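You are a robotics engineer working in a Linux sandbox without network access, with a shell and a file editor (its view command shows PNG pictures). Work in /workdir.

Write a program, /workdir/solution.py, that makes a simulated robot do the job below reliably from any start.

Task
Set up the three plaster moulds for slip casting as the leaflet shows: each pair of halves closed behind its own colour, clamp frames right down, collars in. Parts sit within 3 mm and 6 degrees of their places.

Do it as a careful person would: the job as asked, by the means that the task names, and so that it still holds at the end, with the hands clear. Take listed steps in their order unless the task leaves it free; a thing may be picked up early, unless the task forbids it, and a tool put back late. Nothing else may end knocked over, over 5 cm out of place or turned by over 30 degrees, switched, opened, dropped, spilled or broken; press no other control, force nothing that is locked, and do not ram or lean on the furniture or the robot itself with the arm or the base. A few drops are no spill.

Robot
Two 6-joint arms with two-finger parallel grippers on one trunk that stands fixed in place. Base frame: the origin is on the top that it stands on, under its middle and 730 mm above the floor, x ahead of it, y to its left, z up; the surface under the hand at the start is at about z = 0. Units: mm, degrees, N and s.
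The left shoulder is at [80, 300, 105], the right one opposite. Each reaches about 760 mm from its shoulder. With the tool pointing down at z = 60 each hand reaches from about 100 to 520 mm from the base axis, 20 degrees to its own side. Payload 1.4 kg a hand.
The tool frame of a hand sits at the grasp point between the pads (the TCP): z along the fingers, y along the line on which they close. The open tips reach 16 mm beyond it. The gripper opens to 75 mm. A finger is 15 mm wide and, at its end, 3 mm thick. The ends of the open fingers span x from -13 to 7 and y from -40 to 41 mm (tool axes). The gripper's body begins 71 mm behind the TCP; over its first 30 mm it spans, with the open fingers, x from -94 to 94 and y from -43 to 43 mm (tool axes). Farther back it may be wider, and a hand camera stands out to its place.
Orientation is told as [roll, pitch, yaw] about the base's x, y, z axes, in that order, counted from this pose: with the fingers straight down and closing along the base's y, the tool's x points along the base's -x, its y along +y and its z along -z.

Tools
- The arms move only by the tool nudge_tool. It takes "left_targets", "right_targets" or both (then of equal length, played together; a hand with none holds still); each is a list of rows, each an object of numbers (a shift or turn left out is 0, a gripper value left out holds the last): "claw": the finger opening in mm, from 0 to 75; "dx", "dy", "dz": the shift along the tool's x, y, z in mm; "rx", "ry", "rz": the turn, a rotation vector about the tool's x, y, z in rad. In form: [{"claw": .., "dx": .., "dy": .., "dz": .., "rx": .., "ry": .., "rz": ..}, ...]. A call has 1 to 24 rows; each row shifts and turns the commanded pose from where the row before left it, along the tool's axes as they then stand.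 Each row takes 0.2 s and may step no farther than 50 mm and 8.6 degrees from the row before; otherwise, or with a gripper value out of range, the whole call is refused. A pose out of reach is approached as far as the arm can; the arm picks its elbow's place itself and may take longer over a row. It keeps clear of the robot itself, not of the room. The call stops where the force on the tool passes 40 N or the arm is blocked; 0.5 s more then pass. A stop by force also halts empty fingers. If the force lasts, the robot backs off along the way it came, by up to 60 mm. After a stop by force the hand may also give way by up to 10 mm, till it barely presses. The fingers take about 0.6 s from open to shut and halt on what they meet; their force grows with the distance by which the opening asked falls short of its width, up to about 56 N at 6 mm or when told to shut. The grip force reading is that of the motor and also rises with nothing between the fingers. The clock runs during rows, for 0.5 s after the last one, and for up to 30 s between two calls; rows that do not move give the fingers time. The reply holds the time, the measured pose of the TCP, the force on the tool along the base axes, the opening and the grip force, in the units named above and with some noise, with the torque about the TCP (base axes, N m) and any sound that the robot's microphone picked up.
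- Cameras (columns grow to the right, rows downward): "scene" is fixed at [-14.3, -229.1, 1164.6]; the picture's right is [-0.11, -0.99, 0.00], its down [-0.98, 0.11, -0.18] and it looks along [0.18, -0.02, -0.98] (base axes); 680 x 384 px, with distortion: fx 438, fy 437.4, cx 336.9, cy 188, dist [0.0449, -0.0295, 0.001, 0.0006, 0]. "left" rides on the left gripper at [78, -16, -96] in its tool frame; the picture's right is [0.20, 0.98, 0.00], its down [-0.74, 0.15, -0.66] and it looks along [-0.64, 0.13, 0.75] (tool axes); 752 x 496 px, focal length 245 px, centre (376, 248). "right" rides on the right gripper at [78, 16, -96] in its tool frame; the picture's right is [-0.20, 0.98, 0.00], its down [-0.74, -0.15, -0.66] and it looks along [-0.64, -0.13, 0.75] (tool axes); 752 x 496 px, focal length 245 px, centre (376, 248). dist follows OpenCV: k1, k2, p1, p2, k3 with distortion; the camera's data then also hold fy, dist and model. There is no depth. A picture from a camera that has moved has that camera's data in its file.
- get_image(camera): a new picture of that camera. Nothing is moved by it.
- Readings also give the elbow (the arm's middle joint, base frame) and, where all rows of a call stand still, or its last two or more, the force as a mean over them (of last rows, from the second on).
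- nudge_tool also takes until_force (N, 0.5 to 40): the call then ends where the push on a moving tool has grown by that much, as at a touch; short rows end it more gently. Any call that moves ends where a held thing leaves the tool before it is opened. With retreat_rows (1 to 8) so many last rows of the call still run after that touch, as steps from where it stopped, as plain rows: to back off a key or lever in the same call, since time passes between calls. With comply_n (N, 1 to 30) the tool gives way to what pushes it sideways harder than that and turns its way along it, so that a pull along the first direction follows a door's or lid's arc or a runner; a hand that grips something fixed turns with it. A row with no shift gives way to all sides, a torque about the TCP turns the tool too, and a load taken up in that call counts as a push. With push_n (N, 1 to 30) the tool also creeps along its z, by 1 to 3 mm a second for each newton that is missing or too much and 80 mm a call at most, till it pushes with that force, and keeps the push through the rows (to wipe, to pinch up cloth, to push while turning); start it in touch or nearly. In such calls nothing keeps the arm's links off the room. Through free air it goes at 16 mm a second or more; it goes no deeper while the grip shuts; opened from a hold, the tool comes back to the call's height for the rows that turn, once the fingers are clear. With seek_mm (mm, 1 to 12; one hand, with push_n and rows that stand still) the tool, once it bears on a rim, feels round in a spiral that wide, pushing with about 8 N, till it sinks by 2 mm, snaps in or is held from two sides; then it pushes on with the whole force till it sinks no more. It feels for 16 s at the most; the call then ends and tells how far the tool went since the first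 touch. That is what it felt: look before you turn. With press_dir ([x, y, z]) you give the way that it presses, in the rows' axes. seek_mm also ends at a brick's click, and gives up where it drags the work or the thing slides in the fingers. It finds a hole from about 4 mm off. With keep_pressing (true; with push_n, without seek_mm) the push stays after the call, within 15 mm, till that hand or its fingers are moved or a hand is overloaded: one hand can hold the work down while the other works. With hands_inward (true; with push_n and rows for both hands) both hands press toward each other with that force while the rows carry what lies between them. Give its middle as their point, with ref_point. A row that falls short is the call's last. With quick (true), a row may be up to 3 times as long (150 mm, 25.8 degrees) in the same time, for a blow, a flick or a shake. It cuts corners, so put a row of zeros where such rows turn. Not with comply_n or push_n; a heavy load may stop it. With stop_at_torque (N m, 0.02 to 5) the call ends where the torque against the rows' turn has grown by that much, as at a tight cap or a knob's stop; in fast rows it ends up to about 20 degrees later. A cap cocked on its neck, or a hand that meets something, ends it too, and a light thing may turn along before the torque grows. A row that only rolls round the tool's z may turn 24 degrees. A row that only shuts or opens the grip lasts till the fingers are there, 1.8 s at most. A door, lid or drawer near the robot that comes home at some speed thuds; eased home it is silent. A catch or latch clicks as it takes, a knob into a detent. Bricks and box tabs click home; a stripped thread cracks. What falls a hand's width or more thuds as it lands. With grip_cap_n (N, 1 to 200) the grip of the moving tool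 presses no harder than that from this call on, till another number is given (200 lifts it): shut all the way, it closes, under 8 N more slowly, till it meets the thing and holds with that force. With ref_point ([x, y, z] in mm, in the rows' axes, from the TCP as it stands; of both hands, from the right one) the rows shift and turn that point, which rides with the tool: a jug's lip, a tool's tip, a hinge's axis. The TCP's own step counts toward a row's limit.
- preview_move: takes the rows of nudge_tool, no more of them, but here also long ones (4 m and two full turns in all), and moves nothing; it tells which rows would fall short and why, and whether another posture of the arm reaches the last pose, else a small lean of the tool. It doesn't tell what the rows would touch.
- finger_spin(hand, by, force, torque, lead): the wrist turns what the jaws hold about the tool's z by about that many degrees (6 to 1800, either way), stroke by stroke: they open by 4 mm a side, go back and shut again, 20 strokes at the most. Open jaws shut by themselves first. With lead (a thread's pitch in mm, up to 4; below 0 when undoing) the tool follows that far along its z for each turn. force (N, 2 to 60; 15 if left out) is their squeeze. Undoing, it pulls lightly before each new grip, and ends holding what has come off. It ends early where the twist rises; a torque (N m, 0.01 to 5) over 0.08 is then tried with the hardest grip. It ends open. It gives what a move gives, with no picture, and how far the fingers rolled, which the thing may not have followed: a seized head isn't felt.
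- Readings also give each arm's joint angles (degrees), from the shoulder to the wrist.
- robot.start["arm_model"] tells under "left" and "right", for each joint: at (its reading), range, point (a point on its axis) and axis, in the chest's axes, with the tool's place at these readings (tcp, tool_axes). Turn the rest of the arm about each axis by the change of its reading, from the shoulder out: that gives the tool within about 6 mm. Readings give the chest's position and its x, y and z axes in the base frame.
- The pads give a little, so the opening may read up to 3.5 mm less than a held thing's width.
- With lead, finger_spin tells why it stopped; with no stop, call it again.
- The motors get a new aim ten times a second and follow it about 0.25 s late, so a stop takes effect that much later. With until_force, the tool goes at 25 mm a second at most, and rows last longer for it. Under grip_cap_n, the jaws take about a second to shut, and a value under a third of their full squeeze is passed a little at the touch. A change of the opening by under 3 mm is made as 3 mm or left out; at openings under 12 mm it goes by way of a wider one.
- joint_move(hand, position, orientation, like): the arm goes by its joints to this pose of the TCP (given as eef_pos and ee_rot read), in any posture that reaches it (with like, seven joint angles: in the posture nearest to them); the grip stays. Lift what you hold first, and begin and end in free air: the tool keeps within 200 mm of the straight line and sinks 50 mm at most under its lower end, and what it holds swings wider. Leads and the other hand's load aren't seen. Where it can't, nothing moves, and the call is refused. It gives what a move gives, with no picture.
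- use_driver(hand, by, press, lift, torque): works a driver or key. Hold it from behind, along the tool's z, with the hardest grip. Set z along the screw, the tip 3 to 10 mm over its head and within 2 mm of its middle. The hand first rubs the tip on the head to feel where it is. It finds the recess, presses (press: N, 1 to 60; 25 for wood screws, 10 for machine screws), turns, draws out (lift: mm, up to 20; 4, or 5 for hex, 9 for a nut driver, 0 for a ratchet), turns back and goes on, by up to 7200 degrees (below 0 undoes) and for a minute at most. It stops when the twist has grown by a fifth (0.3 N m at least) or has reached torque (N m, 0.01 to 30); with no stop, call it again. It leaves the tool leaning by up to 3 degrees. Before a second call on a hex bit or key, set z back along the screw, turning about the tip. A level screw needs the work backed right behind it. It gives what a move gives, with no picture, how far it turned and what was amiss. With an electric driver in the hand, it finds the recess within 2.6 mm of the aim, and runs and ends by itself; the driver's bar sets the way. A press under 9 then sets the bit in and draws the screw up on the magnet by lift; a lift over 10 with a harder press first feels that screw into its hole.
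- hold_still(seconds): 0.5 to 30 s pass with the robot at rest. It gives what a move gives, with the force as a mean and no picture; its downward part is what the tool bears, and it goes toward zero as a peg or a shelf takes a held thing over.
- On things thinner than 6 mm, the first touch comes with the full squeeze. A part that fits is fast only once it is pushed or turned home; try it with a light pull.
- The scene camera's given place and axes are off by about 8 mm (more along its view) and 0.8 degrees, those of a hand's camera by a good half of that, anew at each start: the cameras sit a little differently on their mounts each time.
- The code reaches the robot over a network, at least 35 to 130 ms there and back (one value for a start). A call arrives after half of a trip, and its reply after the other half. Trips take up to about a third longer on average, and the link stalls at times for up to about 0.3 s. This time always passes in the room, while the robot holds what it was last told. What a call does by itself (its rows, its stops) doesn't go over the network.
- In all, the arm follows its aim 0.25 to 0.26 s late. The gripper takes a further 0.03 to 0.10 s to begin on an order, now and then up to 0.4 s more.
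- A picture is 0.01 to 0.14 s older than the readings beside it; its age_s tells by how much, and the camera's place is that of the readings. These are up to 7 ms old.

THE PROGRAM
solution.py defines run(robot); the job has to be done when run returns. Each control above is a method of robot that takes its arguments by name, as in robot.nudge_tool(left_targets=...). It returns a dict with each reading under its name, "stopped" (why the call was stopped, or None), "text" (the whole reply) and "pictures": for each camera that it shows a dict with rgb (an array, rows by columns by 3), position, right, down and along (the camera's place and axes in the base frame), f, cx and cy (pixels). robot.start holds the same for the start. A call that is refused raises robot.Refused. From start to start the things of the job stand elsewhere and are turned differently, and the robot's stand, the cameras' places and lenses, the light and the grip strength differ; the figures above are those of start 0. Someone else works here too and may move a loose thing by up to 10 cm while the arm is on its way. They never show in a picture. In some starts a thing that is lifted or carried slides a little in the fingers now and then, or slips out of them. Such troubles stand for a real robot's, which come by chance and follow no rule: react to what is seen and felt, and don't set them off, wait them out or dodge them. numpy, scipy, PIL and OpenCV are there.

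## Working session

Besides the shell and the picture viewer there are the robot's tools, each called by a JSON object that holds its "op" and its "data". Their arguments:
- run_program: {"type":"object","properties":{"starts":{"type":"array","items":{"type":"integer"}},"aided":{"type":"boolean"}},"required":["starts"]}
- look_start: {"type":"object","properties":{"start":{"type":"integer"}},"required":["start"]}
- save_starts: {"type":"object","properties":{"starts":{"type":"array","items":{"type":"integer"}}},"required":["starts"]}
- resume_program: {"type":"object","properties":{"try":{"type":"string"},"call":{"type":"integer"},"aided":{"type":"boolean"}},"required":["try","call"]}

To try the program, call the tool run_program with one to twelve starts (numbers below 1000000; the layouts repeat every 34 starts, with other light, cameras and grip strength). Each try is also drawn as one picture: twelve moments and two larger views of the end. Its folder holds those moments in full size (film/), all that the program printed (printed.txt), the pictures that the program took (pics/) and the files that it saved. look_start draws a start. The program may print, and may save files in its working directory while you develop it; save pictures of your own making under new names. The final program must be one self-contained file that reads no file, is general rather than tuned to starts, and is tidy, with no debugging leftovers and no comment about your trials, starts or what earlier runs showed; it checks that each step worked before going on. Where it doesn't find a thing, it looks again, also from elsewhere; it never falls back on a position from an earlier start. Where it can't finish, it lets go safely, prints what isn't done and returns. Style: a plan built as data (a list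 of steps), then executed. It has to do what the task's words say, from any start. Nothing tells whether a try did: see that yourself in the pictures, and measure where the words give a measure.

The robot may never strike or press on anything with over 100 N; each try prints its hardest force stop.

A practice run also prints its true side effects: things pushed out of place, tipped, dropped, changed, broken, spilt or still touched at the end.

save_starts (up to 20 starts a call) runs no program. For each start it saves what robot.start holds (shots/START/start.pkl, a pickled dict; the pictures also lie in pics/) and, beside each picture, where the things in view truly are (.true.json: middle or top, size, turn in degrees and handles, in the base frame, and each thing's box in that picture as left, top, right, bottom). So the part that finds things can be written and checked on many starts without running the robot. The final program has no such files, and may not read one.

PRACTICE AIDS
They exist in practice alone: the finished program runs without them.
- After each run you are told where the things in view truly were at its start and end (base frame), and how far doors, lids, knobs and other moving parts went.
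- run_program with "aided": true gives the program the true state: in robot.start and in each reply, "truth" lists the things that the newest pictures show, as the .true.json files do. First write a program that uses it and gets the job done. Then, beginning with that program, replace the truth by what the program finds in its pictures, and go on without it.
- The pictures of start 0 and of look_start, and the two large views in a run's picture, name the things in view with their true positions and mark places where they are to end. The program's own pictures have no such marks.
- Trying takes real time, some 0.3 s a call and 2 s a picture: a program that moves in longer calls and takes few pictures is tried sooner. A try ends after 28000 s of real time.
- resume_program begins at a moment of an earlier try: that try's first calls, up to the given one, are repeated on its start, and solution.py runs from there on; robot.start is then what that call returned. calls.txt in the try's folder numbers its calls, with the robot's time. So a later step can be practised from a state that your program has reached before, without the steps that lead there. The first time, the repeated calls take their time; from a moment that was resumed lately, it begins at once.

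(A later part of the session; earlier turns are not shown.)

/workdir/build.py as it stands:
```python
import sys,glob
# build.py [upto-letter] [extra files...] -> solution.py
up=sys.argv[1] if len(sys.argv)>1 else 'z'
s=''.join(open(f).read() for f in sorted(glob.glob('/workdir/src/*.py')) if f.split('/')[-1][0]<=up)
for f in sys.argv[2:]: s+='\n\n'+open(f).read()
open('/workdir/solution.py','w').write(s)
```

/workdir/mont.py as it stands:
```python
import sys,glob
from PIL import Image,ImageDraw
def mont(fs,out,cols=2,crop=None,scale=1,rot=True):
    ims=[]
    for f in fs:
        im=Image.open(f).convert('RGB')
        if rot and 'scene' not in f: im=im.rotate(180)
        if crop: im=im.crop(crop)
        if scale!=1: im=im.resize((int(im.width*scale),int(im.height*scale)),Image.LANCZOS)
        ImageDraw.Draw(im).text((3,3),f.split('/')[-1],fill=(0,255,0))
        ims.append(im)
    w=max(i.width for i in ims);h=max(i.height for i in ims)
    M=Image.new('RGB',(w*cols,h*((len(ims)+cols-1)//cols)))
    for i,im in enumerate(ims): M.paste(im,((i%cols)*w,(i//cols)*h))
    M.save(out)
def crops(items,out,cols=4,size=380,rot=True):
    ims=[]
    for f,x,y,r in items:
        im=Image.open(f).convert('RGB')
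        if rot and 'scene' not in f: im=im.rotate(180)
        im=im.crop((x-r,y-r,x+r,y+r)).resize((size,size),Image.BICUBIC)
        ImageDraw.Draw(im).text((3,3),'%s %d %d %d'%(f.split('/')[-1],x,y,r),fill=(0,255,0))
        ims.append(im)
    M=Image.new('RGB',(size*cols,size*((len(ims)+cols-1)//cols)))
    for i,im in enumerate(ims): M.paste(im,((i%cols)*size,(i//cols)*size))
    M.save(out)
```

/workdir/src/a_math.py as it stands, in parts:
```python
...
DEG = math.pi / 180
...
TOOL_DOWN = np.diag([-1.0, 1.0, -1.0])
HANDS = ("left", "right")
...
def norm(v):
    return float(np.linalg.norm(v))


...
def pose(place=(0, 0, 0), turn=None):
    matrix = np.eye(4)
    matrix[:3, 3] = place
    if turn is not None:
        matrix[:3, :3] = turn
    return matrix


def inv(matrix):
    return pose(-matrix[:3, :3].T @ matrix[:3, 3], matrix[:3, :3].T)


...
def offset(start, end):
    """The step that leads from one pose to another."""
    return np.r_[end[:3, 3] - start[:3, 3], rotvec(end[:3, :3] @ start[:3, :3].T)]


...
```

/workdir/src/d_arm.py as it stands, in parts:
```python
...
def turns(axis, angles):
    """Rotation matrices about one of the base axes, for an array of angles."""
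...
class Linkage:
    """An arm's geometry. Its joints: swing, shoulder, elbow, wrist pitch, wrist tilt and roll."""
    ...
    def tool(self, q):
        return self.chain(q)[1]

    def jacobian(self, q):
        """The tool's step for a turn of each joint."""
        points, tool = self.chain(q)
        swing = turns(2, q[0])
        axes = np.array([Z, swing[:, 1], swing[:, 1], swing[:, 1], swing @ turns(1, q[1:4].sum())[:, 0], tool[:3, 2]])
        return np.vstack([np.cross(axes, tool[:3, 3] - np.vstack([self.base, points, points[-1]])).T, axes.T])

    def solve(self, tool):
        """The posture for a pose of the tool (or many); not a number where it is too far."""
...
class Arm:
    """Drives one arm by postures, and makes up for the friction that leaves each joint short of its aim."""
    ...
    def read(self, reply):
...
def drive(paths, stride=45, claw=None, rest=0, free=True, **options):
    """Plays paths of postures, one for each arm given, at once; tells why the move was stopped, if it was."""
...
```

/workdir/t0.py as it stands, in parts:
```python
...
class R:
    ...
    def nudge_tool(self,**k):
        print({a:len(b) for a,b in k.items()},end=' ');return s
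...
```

```bash
cd /workdir && export OMP_NUM_THREADS=1 OPENBLAS_NUM_THREADS=1 && cat > t_ctl2.py <<'EOF'
exec(open('common.py').read())
np.set_printoptions(precision=2,suppress=True,linewidth=170,floatmode='fixed',sign=' ')
d=pickle.load(open('runs/009_start110/log.pkl','rb'))
for c in [c for c in d['ctl'] if c['hand']=='left'][7:42]: print(c['tag'].ljust(7),'moved',((c['want']+c['dq'])/DEG),'lag',c['lag']/DEG)
EOF
python t_ctl2.py
```

```text
far     moved [-15.01  -7.84   2.56   3.81  -2.19 -11.41] lag [-0.06 -0.59  1.00  0.86 -1.23 -1.92]
down    moved [ 0.09 -0.45  4.58 -2.74 -2.11 -1.97] lag [ 0.33 -1.04  0.66 -1.29 -0.96 -0.63]
corr    moved [-0.63 -0.61  0.21 -1.37 -0.66  1.32] lag [-0.37 -1.11  0.65 -0.87 -0.70  0.70]
fine1   moved [-0.05 -0.19  0.02  0.28  0.45 -0.57] lag [-0.32 -0.93  0.63  0.69  0.50 -0.68]
finer1  moved [-0.03  0.03 -0.03 -0.03  0.11  0.43] lag [-0.30 -0.95  0.66 -1.08  0.31  0.79]
ins3    moved [-0.00 -0.04  0.59 -0.77 -0.01  0.16] lag [-0.29 -1.04  0.93 -0.92  0.32  0.63]
ins9    moved [-0.01 -0.32  1.86 -1.42  0.03 -0.36] lag [-0.28 -0.87  0.69 -0.83  0.31 -0.68]
far     moved [ 15.78  10.07 -16.98   8.22   4.37  22.20] lag [ 0.03  0.95 -1.16  0.91  0.73  1.32]
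down    moved [-0.19 -0.33  4.09 -2.93  0.59  1.13] lag [-0.30 -0.99  0.61 -1.39  0.65  0.61]
corr    moved [ 0.28 -0.09  0.24 -1.43  0.77  0.67] lag [ 0.21 -1.00  0.60 -0.61  0.65  0.39]
fine0   moved [ 0.04 -0.11  0.05  1.17  0.03 -0.62] lag [ 0.29 -0.90  0.52  0.43  0.61 -0.86]
finer0  moved [-0.04  0.00 -0.42 -0.50  0.10 -0.01] lag [ 0.33 -0.90 -0.80 -0.98  0.47  0.82]
ins3    moved [ 0.01 -0.02  0.36 -0.72 -0.01  0.18] lag [ 0.32 -0.95  1.07 -0.97  0.48  0.64]
ins9    moved [ 0.01 -0.12  2.27 -1.50  0.09 -0.21] lag [ 0.31 -1.01  0.68 -0.87  0.39 -0.86]
far     moved [-4.46 -7.45  2.25  3.85 -2.93  6.55] lag [-0.32 -0.22  0.46  0.82 -0.76  0.89]
down    moved [-0.10  0.45  3.69 -2.82 -0.44  0.53] lag [-0.26  0.77  0.58 -1.32 -0.42  0.55]
corr    moved [ 0.22  0.53 -0.43 -0.90  0.29 -0.58] lag [ 0.41  0.75 -1.17 -0.63  0.81 -0.70]
fine1   moved [ 0.13  0.11 -0.32  0.84 -0.21  0.00] lag [ 0.28  0.64 -0.85  0.63 -0.72 -0.69]
finer1  moved [-0.03 -0.03 -0.00  0.30  0.12  0.09] lag [ 0.30  0.67 -0.85  0.54  0.66  0.69]
ins3    moved [ 0.06  0.02  0.41 -0.60  0.32  0.31] lag [ 0.24 -0.48  0.99 -1.03  0.34  0.37]
ins9    moved [-0.23 -0.06  1.82 -1.26 -0.31 -0.43] lag [-0.15 -0.56  0.91 -1.20 -0.61 -0.69]
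far     moved [ -0.43   4.26  -9.49   3.00  -3.89 -25.22] lag [-0.35  0.92 -0.88  0.69 -0.66 -2.11]
down    moved [-0.02 -0.02  4.01 -2.89 -0.16 -2.17] lag [-0.37 -0.73  0.87 -1.54 -0.54 -0.93]
corr    moved [ 0.14  0.44 -0.55 -1.10 -0.27 -0.34] lag [ 0.12  0.78 -0.97 -0.91 -0.53 -0.57]
fine0   moved [ 0.00 -0.04 -0.00  0.48  0.08  0.31] lag [ 0.11 -0.45 -1.03  0.66  0.47  0.51]
finer0  moved [-0.00  0.03 -0.06  0.08  0.02  0.04] lag [ 0.11 -0.48 -0.97  0.60  0.48  0.46]
ins3    moved [ 0.02  0.00  0.92 -0.95 -0.06  0.02] lag [ 0.08 -0.45  0.71 -0.89  0.54  0.45]
ins9    moved [ 0.00  0.00  1.11 -1.06  0.04  0.00] lag [ 0.06 -0.59  1.03 -1.08  0.46  0.43]
far     moved [ -3.21  13.33 -21.86  12.55   4.33  17.42] lag [-0.32  0.97 -0.97  1.61  0.85  1.68]
down    moved [-0.08 -0.22  4.37 -2.08  0.50  2.05] lag [-0.21 -0.69  0.94 -1.41  0.72  0.73]
corr    moved [ 0.24 -0.04  0.79 -1.49  0.49  0.86] lag [ 0.14 -1.32  1.12 -1.10  0.67  0.54]
fine1   moved [ 0.09 -0.09  0.25  1.60 -0.21 -0.62] lag [ 0.05 -1.23  0.87  0.33 -0.32 -0.70]
finer1  moved [-0.04  0.01  0.00 -1.63  0.55  0.45] lag [ 0.08 -1.25  0.87 -0.98  0.50  0.56]
ins3    moved [-0.06 -0.01  1.25 -1.18 -0.00  0.22] lag [ 0.15 -0.38  0.61 -0.69  0.51  0.34]
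ins9    moved [ 0.02  0.02  1.22 -1.12 -0.04 -0.29] lag [ 0.18 -0.58  0.75 -0.79  0.55 -0.69]
```

```bash
cd /workdir && cat > x_ctl.py <<'EOF'
import pickle
def run(robot):
    arms=[Arm(robot,h) for h in HANDS];ctl=[]
    def post(arm,sw,r,z,lean,roll):
        side=1 if arm.hand=='left' else -1
        R=turns(2,side*sw*DEG)@turns(1,-lean*DEG)@TOOL_DOWN
        q=arm.linkage.solve(pose(arm.linkage.base+turns(2,side*sw*DEG)@[r,0,z],R));q[5]=side*roll*DEG
        return q
    def raw(offs,tag):
        kw={};info={}
        for a in arms:
            aims=np.vstack([a.aim,a.aim+np.array(offs)*DEG]);tools=a.linkage.tool(aims)
            kw[a.hand+'_targets']=[dict(zip(("dx","dy","dz","rx","ry","rz"),map(float,offset(np.eye(4),inv(s)@t)))) for s,t in zip(tools,tools[1:])]
            a.aim=aims[-1];info[a]=(aims,a.q)
        o=robot.nudge_tool(**kw)
        for a in arms:
            a.read(o);ctl.append(dict(tag=tag,hand=a.hand,aims=info[a][0],q0=info[a][1],q=a.q,clock=o['clock']))
    rng=np.random.default_rng(1);Z6=np.zeros(6);B=np.array([.4,1.0,.95,.6,.65,.6])
    drive({a:[post(a,-20,330,140,0,20)] for a in arms},rest=5)
    for s in(1,-1):
        raw([s*np.array([2.5,2.5,-2.5,2.5,2.5,2.5])],'step')
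        for k in range(3): raw([Z6],'wait')
    for name,amps in [('dA',np.linspace(1.7,0.8,8)),('dB',np.linspace(2.5,0.9,12)),('dC',np.ones(8)*1.3),('dD',np.repeat(np.linspace(1.8,0.7,7),2))]:
        for k in range(10):
            d=rng.normal(size=6)*(0.3 if k%3 else 1.0)*np.array([1,.7,.7,1,1,1])*(1 if k%2 else -1)
            sg=(-1.0)**(np.arange(len(amps))//(2 if name=='dD' else 1))
            raw([d+a*s*B*[1,1,-1,1,1,1] for a,s in zip(amps,sg)]+[d],name)
    for name,back,hold,ramp,wait in [('sA',1.2,2,1,4),('sB',1.2,2,3,4),('sC',2.2,2,2,5)]:
        for k in range(10):
            d=rng.normal(size=6)*0.3;off=(2*B+back*np.array([.5,.5,1,1,1,1]))*[1,-1,-1,1,1,1]
            raw([d+off]*hold+[d+off*(1-(i+1)/ramp) for i in range(ramp)]+[d]*wait,name)
    for k in range(12): raw([np.array([-1,1,1,-1,-1,-1])*0.15]*3,'inc')
    pickle.dump(dict(ctl=ctl,start={k:v for k,v in robot.start.items() if k!='pictures'}),open('log.pkl','wb'))
EOF
python build.py d x_ctl.py
```

```text
(no output)
```

{"op": "run_program", "data": {"starts": [109,125]}}

```text
start 109: the program ran to its end; ended at 194 s after 91 calls; force stops 0; side effects: none; picture: runs/010_start109/film.png
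truly, at the start (base frame, mm): casting bed middle [209.0, -5.0, 18.0], turned 50.0 degrees; mould foot middle [199.0, 211.0, 21.0], turned 11.0 degrees; short mould half middle [355.0, 234.0, 32.0], turned 90.0 degrees; short mould half middle [355.0, -289.0, 32.0], turned -90.0 degrees; clamp frame middle [255.0, -330.0, 17.0], turned -90.0 degrees; pouring collar middle [455.0, 200.0, 22.0], turned -90.0 degrees; tall mould half middle [354.0, -380.0, 44.0], turned -16.0 degrees; tall mould half middle [298.0, 370.0, 44.0], turned -8.0 degrees; clamp frame middle [455.0, -240.0, 17.0], turned -90.0 degrees; pouring collar middle [455.0, 275.0, 22.0], turned -90.0 degrees; mould foot middle [173.0, 380.0, 18.0], turned 47.0 degrees; medium mould half middle [226.0, -422.0, 34.0], turned 0.0 degrees; medium mould half middle [355.0, 293.0, 38.0], turned -90.0 degrees; clamp frame middle [455.0, -335.0, 17.0], turned -90.0 degrees; pouring collar middle [455.0, 350.0, 22.0], turned -90.0 degrees; mould parts board middle [355.0, 0.0, 5.0], turned -90.0 degrees
truly, at the end (base frame, mm): casting bed middle [209.0, -5.0, 18.0], turned 50.0 degrees; mould foot middle [199.0, 211.0, 21.0], turned 11.0 degrees; short mould half middle [355.0, 234.0, 32.0], turned 90.0 degrees; short mould half middle [355.0, -289.0, 32.0], turned -90.0 degrees; clamp frame middle [255.0, -330.0, 17.0], turned -90.0 degrees; pouring collar middle [455.0, 200.0, 22.0], turned -90.0 degrees; mould foot middle [206.0, -228.0, 21.0], turned 62.0 degrees; tall mould half middle [354.0, -380.0, 44.0], turned -16.0 degrees; tall mould half middle [298.0, 370.0, 44.0], turned -8.0 degrees; clamp frame middle [455.0, -240.0, 17.0], turned -90.0 degrees; pouring collar middle [455.0, 275.0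, 22.0], turned -90.0 degrees; mould foot middle [173.0, 380.0, 18.0], turned 47.0 degrees; medium mould half middle [226.0, -422.0, 34.0], turned 0.0 degrees; medium mould half middle [355.0, 293.0, 38.0], turned -90.0 degrees; clamp frame middle [455.0, -335.0, 17.0], turned -90.0 degrees; pouring collar middle [455.0, 350.0, 22.0], turned -90.0 degrees

start 125: the program ran to its end; ended at 169 s after 91 calls; force stops 0; side effects: none; picture: runs/010_start125/film.png
truly, at the start (base frame, mm): casting bed middle [163.0, 29.0, 16.0], turned 81.0 degrees; mould foot middle [255.0, 235.0, 21.0], turned -90.0 degrees; short mould half middle [294.0, 77.0, 32.0], turned -75.0 degrees; short mould half middle [380.0, -243.0, 32.0], turned 4.0 degrees; clamp frame middle [255.0, -330.0, 17.0], turned -90.0 degrees; pouring collar middle [455.0, 200.0, 22.0], turned -90.0 degrees; mould foot middle [267.0, -212.0, 21.0], turned 47.0 degrees; tall mould half middle [254.0, -436.0, 35.0], turned -123.0 degrees; tall mould half middle [319.0, 451.0, 14.0], turned -98.0 degrees; clamp frame middle [455.0, -240.0, 17.0], turned -90.0 degrees; pouring collar middle [455.0, 275.0, 22.0], turned -90.0 degrees; mould foot middle [191.0, 376.0, 21.0], turned -153.0 degrees; medium mould half middle [411.0, -446.0, 14.0], turned 76.0 degrees; medium mould half middle [513.0, 312.0, 38.0], turned 11.0 degrees; clamp frame middle [455.0, -335.0, 17.0], turned -90.0 degrees; pouring collar middle [437.0, 360.0, 22.0], turned -179.0 degrees
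truly, at the end (base frame, mm): casting bed middle [163.0, 29.0, 16.0], turned 81.0 degrees; mould foot middle [255.0, 235.0, 21.0], turned -90.0 degrees; short mould half middle [294.0, 77.0, 32.0], turned -75.0 degrees; short mould half middle [380.0, -243.0, 32.0], turned 4.0 degrees; clamp frame middle [255.0, -330.0, 17.0], turned -90.0 degrees; pouring collar middle [455.0, 200.0, 22.0], turned -90.0 degrees; mould foot middle [267.0, -212.0, 21.0], turned 47.0 degrees; tall mould half middle [254.0, -436.0, 35.0], turned -123.0 degrees; tall mould half middle [319.0, 451.0, 14.0], turned -98.0 degrees; clamp frame middle [455.0, -240.0, 17.0], turned -90.0 degrees; pouring collar middle [455.0, 275.0, 22.0], turned -90.0 degrees; medium mould half middle [411.0, -446.0, 14.0], turned 76.0 degrees; medium mould half middle [513.0, 312.0, 38.0], turned 11.0 degrees; clamp frame middle [455.0, -335.0, 17.0], turned -90.0 degrees; pouring collar middle [437.0, 360.0, 22.0], turned -179.0 degrees; mould parts board middle [355.0, 0.0, 5.0], turned -90.0 degrees
```

```bash
cd /workdir && export OMP_NUM_THREADS=1 OPENBLAS_NUM_THREADS=1 && cat > t_ctl3.py <<'EOF'
exec(open('common.py').read())
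np.set_printoptions(precision=2,suppress=True,linewidth=170,floatmode='fixed',sign=' ')
for r in sorted(glob.glob('runs/010*')):
  d=pickle.load(open(r+'/log.pkl','rb'))
  for h in HANDS:
    C=[c for c in d['ctl'] if c['hand']==h];k=Linkage(d['start']['arm_model'][h],np.array([0,0,105.]));print(r,h)
    if h=='left':
      for c in C[:8]: print(c['tag'],c['clock'],(c['aims'][-1]-c['q'])/DEG)
    for tag in ['dA','dB','dC','dD','sA','sB','sC','inc']:
        L=np.array([c['aims'][-1]-c['q'] for c in C if c['tag']==tag])[1:];J=k.jacobian(C[20]['q'])
        print(tag.ljust(3),L.mean(0)/DEG,L.std(0)/DEG,'tcp sd',(L@J.T)[:,:3].std(0))
EOF
python t_ctl3.py
```

```text
runs/010_start109 left
step 3.6 [ 0.20  1.24 -1.13  1.12  0.72  1.00]
wait 4.4 [ 0.17  1.20 -1.09  0.77  0.33  0.58]
wait 5.2 [ 0.16  1.16 -1.05  0.75  0.33  0.57]
wait 6.0 [ 0.16  1.16 -1.05  0.75  0.33  0.57]
step 6.8 [-0.21 -1.07  0.73 -0.83 -1.01 -1.01]
wait 7.6 [-0.20 -1.07  0.70 -0.71 -0.68 -0.80]
wait 8.4 [-0.20 -1.07  0.70 -0.71 -0.68 -0.80]
wait 9.2 [-0.20 -1.06  0.69 -0.72 -0.68 -0.80]
dA  [ 0.01 -0.39 -0.01  0.06 -0.03  0.04] [ 0.14  0.40  0.20  0.10  0.20  0.17] tcp sd [ 0.56  1.11  2.08]
dB  [ 0.43  0.86 -1.70  1.12  0.39  0.48] [ 0.09  0.07  0.22  0.17  0.05  0.10] tcp sd [ 0.33  0.56  1.03]
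dC  [ 0.29  0.97 -1.58  1.09  0.41  0.78] [ 0.08  0.35  0.19  0.17  0.16  0.10] tcp sd [ 1.04  0.75  1.51]
dD  [ 0.32  0.84 -1.36  1.08  0.47  0.57] [ 0.09  0.12  0.22  0.12  0.06  0.12] tcp sd [ 0.49  0.62  0.92]
sA  [-0.08  2.09 -1.08  0.76 -0.18 -0.11] [ 0.14  0.15  0.26  0.16  0.09  0.19] tcp sd [ 0.68  0.88  0.60]
sB  [ 0.03  1.88 -0.60  0.46 -0.14 -0.03] [ 0.10  0.18  0.32  0.22  0.13  0.11] tcp sd [ 1.10  0.41  0.74]
sC  [-3.60  8.68  0.02 -0.48 -5.30 -5.66] [ 1.70  3.44  0.69  0.34  2.43  2.48] tcp sd [  2.41   5.21  14.74]
inc [-6.36 14.68 -1.25 -0.27 -9.26 -9.99] [ 0.21  0.49  0.41  0.28  0.19  0.21] tcp sd [ 0.88  0.69  1.40]
runs/010_start109 right
dA  [ 0.11  0.01 -0.47  0.21  0.13  0.13] [ 0.23  0.39  0.17  0.11  0.30  0.20] tcp sd [ 0.71  1.30  1.67]
dB  [ 0.04 -0.16 -0.66  0.36 -0.01  0.03] [ 0.12  0.26  0.39  0.29  0.11  0.33] tcp sd [ 0.51  0.97  0.66]
dC  [ 0.44  0.68 -1.64  1.26  0.24  1.08] [ 0.17  0.36  0.25  0.12  0.20  0.08] tcp sd [ 1.07  1.00  1.97]
dD  [ 0.42  0.82 -1.63  1.28  0.20  0.94] [ 0.08  0.11  0.08  0.09  0.07  0.16] tcp sd [ 0.34  0.73  0.59]
sA  [ 0.09  2.15 -1.49  1.02 -0.41  0.33] [ 0.20  0.30  0.55  0.30  0.09  0.26] tcp sd [ 1.27  1.11  1.02]
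sB  [ 0.06  1.96 -1.21  0.96 -0.40  0.41] [ 0.19  0.15  0.24  0.13  0.09  0.23] tcp sd [ 0.38  1.20  0.41]
sC  [-2.91  7.31  0.04 -0.24 -4.68 -4.29] [ 1.40  3.01  0.41  0.34  2.02  2.12] tcp sd [  3.83   2.48  14.82]
inc [-5.51 13.55 -1.14 -0.36 -8.81 -8.25] [ 0.21  0.49  0.20  0.15  0.18  0.20] tcp sd [ 0.42  1.68  2.25]
runs/010_start125 left
step 3.7 [ 0.22  0.79 -0.05  0.09  0.60  0.51]
wait 4.5 [ 0.23  0.80 -0.07  0.00  0.51  0.46]
wait 5.2 [ 0.22  0.79 -0.06  0.01  0.49  0.45]
wait 5.9 [ 0.20  0.80 -0.05 -0.00  0.50  0.45]
step 6.7 [-0.66 -1.58  1.19 -1.22 -1.03 -0.87]
wait 7.4 [-0.61 -1.57  1.17 -1.10 -0.82 -0.60]
wait 8.1 [-0.61 -1.54  1.14 -1.07 -0.81 -0.60]
wait 8.9 [-0.61 -1.53  1.15 -1.08 -0.81 -0.60]
dA  [ 0.08 -0.22 -0.14 -0.03 -0.05  0.10] [ 0.13  0.40  0.26  0.11  0.19  0.13] tcp sd [ 0.69  1.03  2.28]
dB  [ 0.12 -0.22 -0.14  0.02 -0.15  0.14] [ 0.12  0.28  0.52  0.39  0.06  0.24] tcp sd [ 0.70  0.54  1.08]
dC  [ 0.35  0.73 -1.22  0.90  0.09  0.93] [ 0.15  0.36  0.21  0.15  0.13  0.11] tcp sd [ 0.90  1.02  1.64]
dD  [ 0.38  0.69 -1.06  0.81  0.06  0.95] [ 0.09  0.18  0.19  0.15  0.04  0.11] tcp sd [ 0.40  0.62  0.82]
sA  [-0.11  2.34 -1.01  0.71 -0.80  0.08] [ 0.52  0.56  0.56  0.38  0.63  0.86] tcp sd [ 0.99  1.65  4.75]
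sB  [-5.20 11.73 -0.15 -0.54 -7.92 -6.90] [ 1.89  2.84  0.29  0.42  2.34  2.13] tcp sd [  2.87   6.59  13.71]
sC  [-11.51  20.50  -1.11  -0.78 -14.69 -14.38] [ 1.69  2.02  0.76  0.38  1.88  2.03] tcp sd [ 1.64  6.00  7.39]
inc [-14.02  24.79  -2.76  -0.46 -17.92 -17.55] [ 0.48  0.48  0.19  0.28  0.38  0.42] tcp sd [ 0.60  1.89  2.13]
runs/010_start125 right
dA  [-0.00 -0.19 -0.31  0.22  0.04  0.07] [ 0.11  0.46  0.18  0.23  0.26  0.15] tcp sd [ 1.01  0.82  1.78]
dB  [ 0.02 -0.31 -0.38  0.19 -0.12 -0.01] [ 0.05  0.11  0.30  0.17  0.13  0.09] tcp sd [ 0.51  0.51  1.18]
dC  [ 0.07 -0.22 -0.57  0.33 -0.08  0.13] [ 0.09  0.33  0.28  0.22  0.23  0.13] tcp sd [ 1.03  1.05  2.29]
dD  [ 0.07 -0.17 -0.33  0.19 -0.12  0.03] [ 0.06  0.17  0.30  0.09  0.09  0.08] tcp sd [ 0.80  0.52  1.14]
sA  [-0.40  1.03 -0.08 -0.14 -0.82 -0.67] [ 0.26  0.50  0.20  0.15  0.24  0.32] tcp sd [ 0.85  1.18  2.42]
sB  [-5.27 10.51 -0.82 -0.32 -7.54 -6.68] [ 2.32  3.61  0.31  0.42  2.89  2.60] tcp sd [  7.22   4.06  19.19]
sC  [-12.81  20.54  -2.02  -0.42 -15.94 -15.30] [ 1.56  1.87  0.70  0.38  1.76  1.85] tcp sd [ 4.18  3.82  7.70]
inc [-14.48  24.61  -3.52  -0.33 -18.83 -17.92] [ 0.55  0.51  0.32  0.24  0.30  0.38] tcp sd [ 0.74  2.97  1.41]
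```

```bash
cd /workdir && export OMP_NUM_THREADS=1 OPENBLAS_NUM_THREADS=1 && cat > t_ctl3.py <<'EOF'
exec(open('common.py').read())
np.set_printoptions(precision=2,suppress=True,linewidth=170,floatmode='fixed',sign=' ')
d=pickle.load(open('runs/010_start109/log.pkl','rb'))
C=[c for c in d['ctl'] if c['hand']=='left'];k=Linkage(d['start']['arm_model']['left'],np.array([0,0,105.]))
for i in list(range(8,24))+list(range(44,73)):
    c=C[i];T=k.tool(c['aims']);print(c['tag'],len(c['aims'])-1,'dt %.1f'%(c['clock']-C[i-1]['clock']),'j4max %.1f'%(c['aims'][:,3].max()/DEG),'q4 %.1f'%(c['q'][3]/DEG),'step %.0f'%np.linalg.norm(np.diff(T[:,:3,3],axis=0),axis=1).max(),(c['aims'][-1]-c['q'])/DEG)
EOF
python t_ctl3.py
```

```text
dA 9 dt 2.4 j4max 86.3 q4 85.2 step 8 [-0.27 -1.06  0.25  0.11 -0.33 -0.41]
dA 9 dt 2.4 j4max 86.4 q4 85.3 step 8 [-0.14 -0.75  0.18  0.04 -0.21 -0.25]
dA 9 dt 2.4 j4max 86.2 q4 85.0 step 8 [-0.04 -0.59 -0.33  0.24 -0.14 -0.17]
dA 9 dt 2.4 j4max 85.9 q4 84.9 step 8 [-0.25 -0.66 -0.19  0.04  0.18  0.27]
dA 9 dt 2.4 j4max 86.1 q4 85.0 step 8 [ 0.23 -0.30 -0.11  0.09  0.02  0.04]
dA 9 dt 2.4 j4max 86.7 q4 85.5 step 8 [ 0.13 -0.55 -0.06  0.18  0.04  0.22]
dA 9 dt 2.4 j4max 86.6 q4 85.5 step 10 [-0.04  0.52 -0.17  0.07  0.26  0.20]
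dA 9 dt 2.5 j4max 86.6 q4 85.7 step 8 [ 0.08 -0.07  0.15 -0.10  0.13  0.08]
dA 9 dt 2.4 j4max 86.8 q4 85.8 step 8 [-0.01 -0.24  0.07  0.07 -0.16  0.12]
dA 9 dt 2.5 j4max 86.8 q4 85.8 step 10 [ 0.13 -0.89  0.32 -0.04 -0.39 -0.12]
dB 13 dt 3.1 j4max 88.4 q4 86.1 step 12 [ 0.38  0.37 -1.09  0.85  0.26  0.42]
dB 13 dt 3.2 j4max 88.5 q4 85.7 step 12 [ 0.49  0.75 -1.96  1.32  0.39  0.49]
dB 13 dt 3.2 j4max 88.2 q4 85.4 step 12 [ 0.49  0.89 -1.92  1.27  0.45  0.66]
dB 13 dt 3.2 j4max 88.4 q4 85.6 step 12 [ 0.56  0.88 -1.85  1.31  0.32  0.56]
dB 13 dt 3.3 j4max 88.4 q4 85.7 step 12 [ 0.27  0.84 -1.85  1.23  0.38  0.40]
dB 13 dt 3.2 j4max 88.3 q4 85.7 step 12 [ 0.40  0.93 -1.81  1.16  0.41  0.36]
dD 15 dt 3.6 j4max 86.6 q4 84.6 step 8 [ 0.35  0.89 -1.04  0.84  0.51  0.70]
dD 15 dt 3.6 j4max 86.4 q4 84.2 step 8 [ 0.51  0.73 -1.27  1.08  0.39  0.79]
dD 15 dt 3.6 j4max 86.3 q4 84.3 step 8 [ 0.40  0.76 -1.13  0.92  0.53  0.65]
dD 15 dt 3.6 j4max 87.1 q4 84.8 step 8 [ 0.33  0.72 -1.55  1.19  0.41  0.38]
sA 7 dt 2.0 j4max 87.9 q4 84.6 step 25 [ 0.04  1.99 -1.24  0.94 -0.13  0.16]
sA 7 dt 2.0 j4max 88.0 q4 84.9 step 25 [-0.09  2.09 -1.19  0.68 -0.18 -0.12]
sA 7 dt 2.0 j4max 87.8 q4 84.8 step 25 [-0.15  2.04 -1.03  0.66 -0.08 -0.08]
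sA 7 dt 2.1 j4max 88.0 q4 84.8 step 27 [-0.01  2.11 -1.03  0.88 -0.24 -0.05]
sA 7 dt 2.0 j4max 88.0 q4 84.6 step 27 [-0.05  2.00 -1.17  1.06 -0.28 -0.29]
sA 7 dt 2.0 j4max 88.9 q4 85.6 step 28 [-0.20  2.34 -1.55  0.91 -0.27 -0.20]
sA 7 dt 2.2 j4max 89.1 q4 86.1 step 27 [-0.12  1.82 -0.70  0.63 -0.22 -0.33]
sA 7 dt 2.0 j4max 89.3 q4 86.4 step 25 [ 0.26  2.00 -0.68  0.51 -0.04  0.35]
sA 7 dt 2.0 j4max 89.6 q4 86.4 step 26 [-0.10  2.14 -1.09  0.77 -0.04 -0.03]
sA 7 dt 2.0 j4max 89.8 q4 86.6 step 25 [-0.25  2.33 -1.31  0.77 -0.27 -0.20]
sB 9 dt 2.4 j4max 89.6 q4 86.4 step 25 [ 0.01  2.05 -1.03  0.79 -0.30 -0.28]
sB 9 dt 2.4 j4max 89.8 q4 86.9 step 25 [-0.14  1.76 -0.50  0.59 -0.32 -0.18]
sB 9 dt 2.4 j4max 89.8 q4 86.5 step 27 [ 0.05  2.10 -1.25  0.88  0.07  0.03]
sB 9 dt 2.4 j4max 89.6 q4 86.9 step 23 [-0.01  1.93 -0.64  0.33 -0.32  0.03]
sB 9 dt 2.4 j4max 89.6 q4 87.1 step 27 [-0.05  1.86 -0.29  0.04 -0.24 -0.13]
sB 9 dt 2.4 j4max 89.2 q4 86.1 step 24 [-0.02  1.66 -0.42  0.66  0.05  0.14]
sB 9 dt 2.4 j4max 89.2 q4 86.4 step 25 [-0.01  1.81 -0.61  0.48 -0.10 -0.15]
sB 9 dt 2.4 j4max 89.4 q4 86.6 step 26 [ 0.25  2.25 -1.02  0.46 -0.18  0.09]
sB 9 dt 2.4 j4max 88.9 q4 86.1 step 23 [ 0.07  1.83 -0.47  0.38 -0.12  0.00]
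sB 9 dt 2.4 j4max 88.6 q4 85.9 step 25 [ 0.09  1.69 -0.20  0.33 -0.06 -0.11]
sC 9 dt 2.4 j4max 89.6 q4 85.7 step 31 [-0.38  1.73 -0.48  0.52 -0.27 -0.43]
sC 9 dt 0.9 j4max 89.8 q4 87.1 step 33 [-0.78  2.85  0.76 -0.64 -1.33 -1.77]
sC 9 dt 0.8 j4max 89.4 q4 87.2 step 31 [-1.59  4.86  0.55 -1.18 -2.60 -2.87]
sC 9 dt 0.8 j4max 89.9 q4 87.1 step 31 [-2.07  6.02  0.56 -0.64 -3.29 -3.14]
sC 9 dt 0.8 j4max 90.2 q4 87.4 step 32 [-3.50  7.72  0.49 -0.53 -4.55 -4.97]
```

```bash
cd /workdir
python - <<'EOF'
from mont import *
import glob,json
rs=sorted(glob.glob('runs/009*'))
mont([sorted(glob.glob(r+'/pics/*right.png'))[9] for r in rs],'v/a.png',3,scale=0.7)
mont(sorted(glob.glob(rs[7]+'/pics/*right.png'))[1:],'v/b.png',3,scale=0.7)
for s in (0,5,7,8,16,21,24,33):
    for c in ('scene','left','right'):
        for t in json.load(open(f'shots/{s}/pics/000_{c}.true.json'))['things']:
            if 'board' in t['name'] or 'leaf' in t['name']: print(s,{k:v for k,v in t.items() if k!='box'})
EOF
```

```text
5 {'name': 'mould parts board', 'centre': [355.0, 50.0, 5.0], 'size': [800.0, 330.0, 9.0], 'yaw': -90.0, 'tilt': 0, 'foot_top_z': [0.0, 9.0]}
5 {'name': 'mould parts board', 'centre': [355.0, 50.0, 5.0], 'size': [800.0, 330.0, 9.0], 'yaw': -90.0, 'tilt': 0, 'foot_top_z': [0.0, 9.0]}
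5 {'name': 'mould parts board', 'centre': [355.0, 50.0, 5.0], 'size': [800.0, 330.0, 9.0], 'yaw': -90.0, 'tilt': 0, 'foot_top_z': [0.0, 9.0]}
7 {'name': 'mould parts board', 'centre': [355.0, 0.0, 5.0], 'size': [800.0, 330.0, 9.0], 'yaw': -90.0, 'tilt': 0, 'foot_top_z': [0.0, 9.0]}
7 {'name': 'mould parts board', 'centre': [355.0, 0.0, 5.0], 'size': [800.0, 330.0, 9.0], 'yaw': -90.0, 'tilt': 0, 'foot_top_z': [0.0, 9.0]}
7 {'name': 'mould parts board', 'centre': [355.0, 0.0, 5.0], 'size': [800.0, 330.0, 9.0], 'yaw': -90.0, 'tilt': 0, 'foot_top_z': [0.0, 9.0]}
8 {'name': 'mould parts board', 'centre': [305.0, 50.0, 5.0], 'size': [800.0, 330.0, 9.0], 'yaw': -90.0, 'tilt': 0, 'foot_top_z': [0.0, 9.0]}
8 {'name': 'mould parts board', 'centre': [305.0, 50.0, 5.0], 'size': [800.0, 330.0, 9.0], 'yaw': -90.0, 'tilt': 0, 'foot_top_z': [0.0, 9.0]}
8 {'name': 'mould parts board', 'centre': [305.0, 50.0, 5.0], 'size': [800.0, 330.0, 9.0], 'yaw': -90.0, 'tilt': 0, 'foot_top_z': [0.0, 9.0]}
16 {'name': 'mould parts board', 'centre': [355.0, 100.0, 5.0], 'size': [800.0, 330.0, 9.0], 'yaw': -90.0, 'tilt': 0, 'foot_top_z': [0.0, 9.0]}
16 {'name': 'mould parts board', 'centre': [355.0, 100.0, 5.0], 'size': [800.0, 330.0, 9.0], 'yaw': -90.0, 'tilt': 0, 'foot_top_z': [0.0, 9.0]}
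16 {'name': 'mould parts board', 'centre': [355.0, 100.0, 5.0], 'size': [800.0, 330.0, 9.0], 'yaw': -90.0, 'tilt': 0, 'foot_top_z': [0.0, 9.0]}
21 {'name': 'mould parts board', 'centre': [334.0, 199.0, 5.0], 'size': [800.0, 330.0, 9.0], 'yaw': -89.0, 'tilt': 0, 'foot_top_z': [0.0, 9.0]}
21 {'name': 'mould parts board', 'centre': [334.0, 199.0, 5.0], 'size': [800.0, 330.0, 9.0], 'yaw': -89.0, 'tilt': 0, 'foot_top_z': [0.0, 9.0]}
21 {'name': 'mould parts board', 'centre': [334.0, 199.0, 5.0], 'size': [800.0, 330.0, 9.0], 'yaw': -89.0, 'tilt': 0, 'foot_top_z': [0.0, 9.0]}
24 {'name': 'mould parts board', 'centre': [344.0, -101.0, 5.0], 'size': [800.0, 330.0, 9.0], 'yaw': -90.0, 'tilt': 0, 'foot_top_z': [0.0, 9.0]}
24 {'name': 'mould parts board', 'centre': [344.0, -101.0, 5.0], 'size': [800.0, 330.0, 9.0], 'yaw': -90.0, 'tilt': 0, 'foot_top_z': [0.0, 9.0]}
24 {'name': 'mould parts board', 'centre': [344.0, -101.0, 5.0], 'size': [800.0, 330.0, 9.0], 'yaw': -90.0, 'tilt': 0, 'foot_top_z': [0.0, 9.0]}
33 {'name': 'mould parts board', 'centre': [355.0, 100.0, 5.0], 'size': [800.0, 330.0, 9.0], 'yaw': -90.0, 'tilt': 0, 'foot_top_z': [0.0, 9.0]}
33 {'name': 'mould parts board', 'centre': [355.0, 100.0, 5.0], 'size': [800.0, 330.0, 9.0], 'yaw': -90.0, 'tilt': 0, 'foot_top_z': [0.0, 9.0]}
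33 {'name': 'mould parts board', 'centre': [355.0, 100.0, 5.0], 'size': [800.0, 330.0, 9.0], 'yaw': -90.0, 'tilt': 0, 'foot_top_z': [0.0, 9.0]}
```

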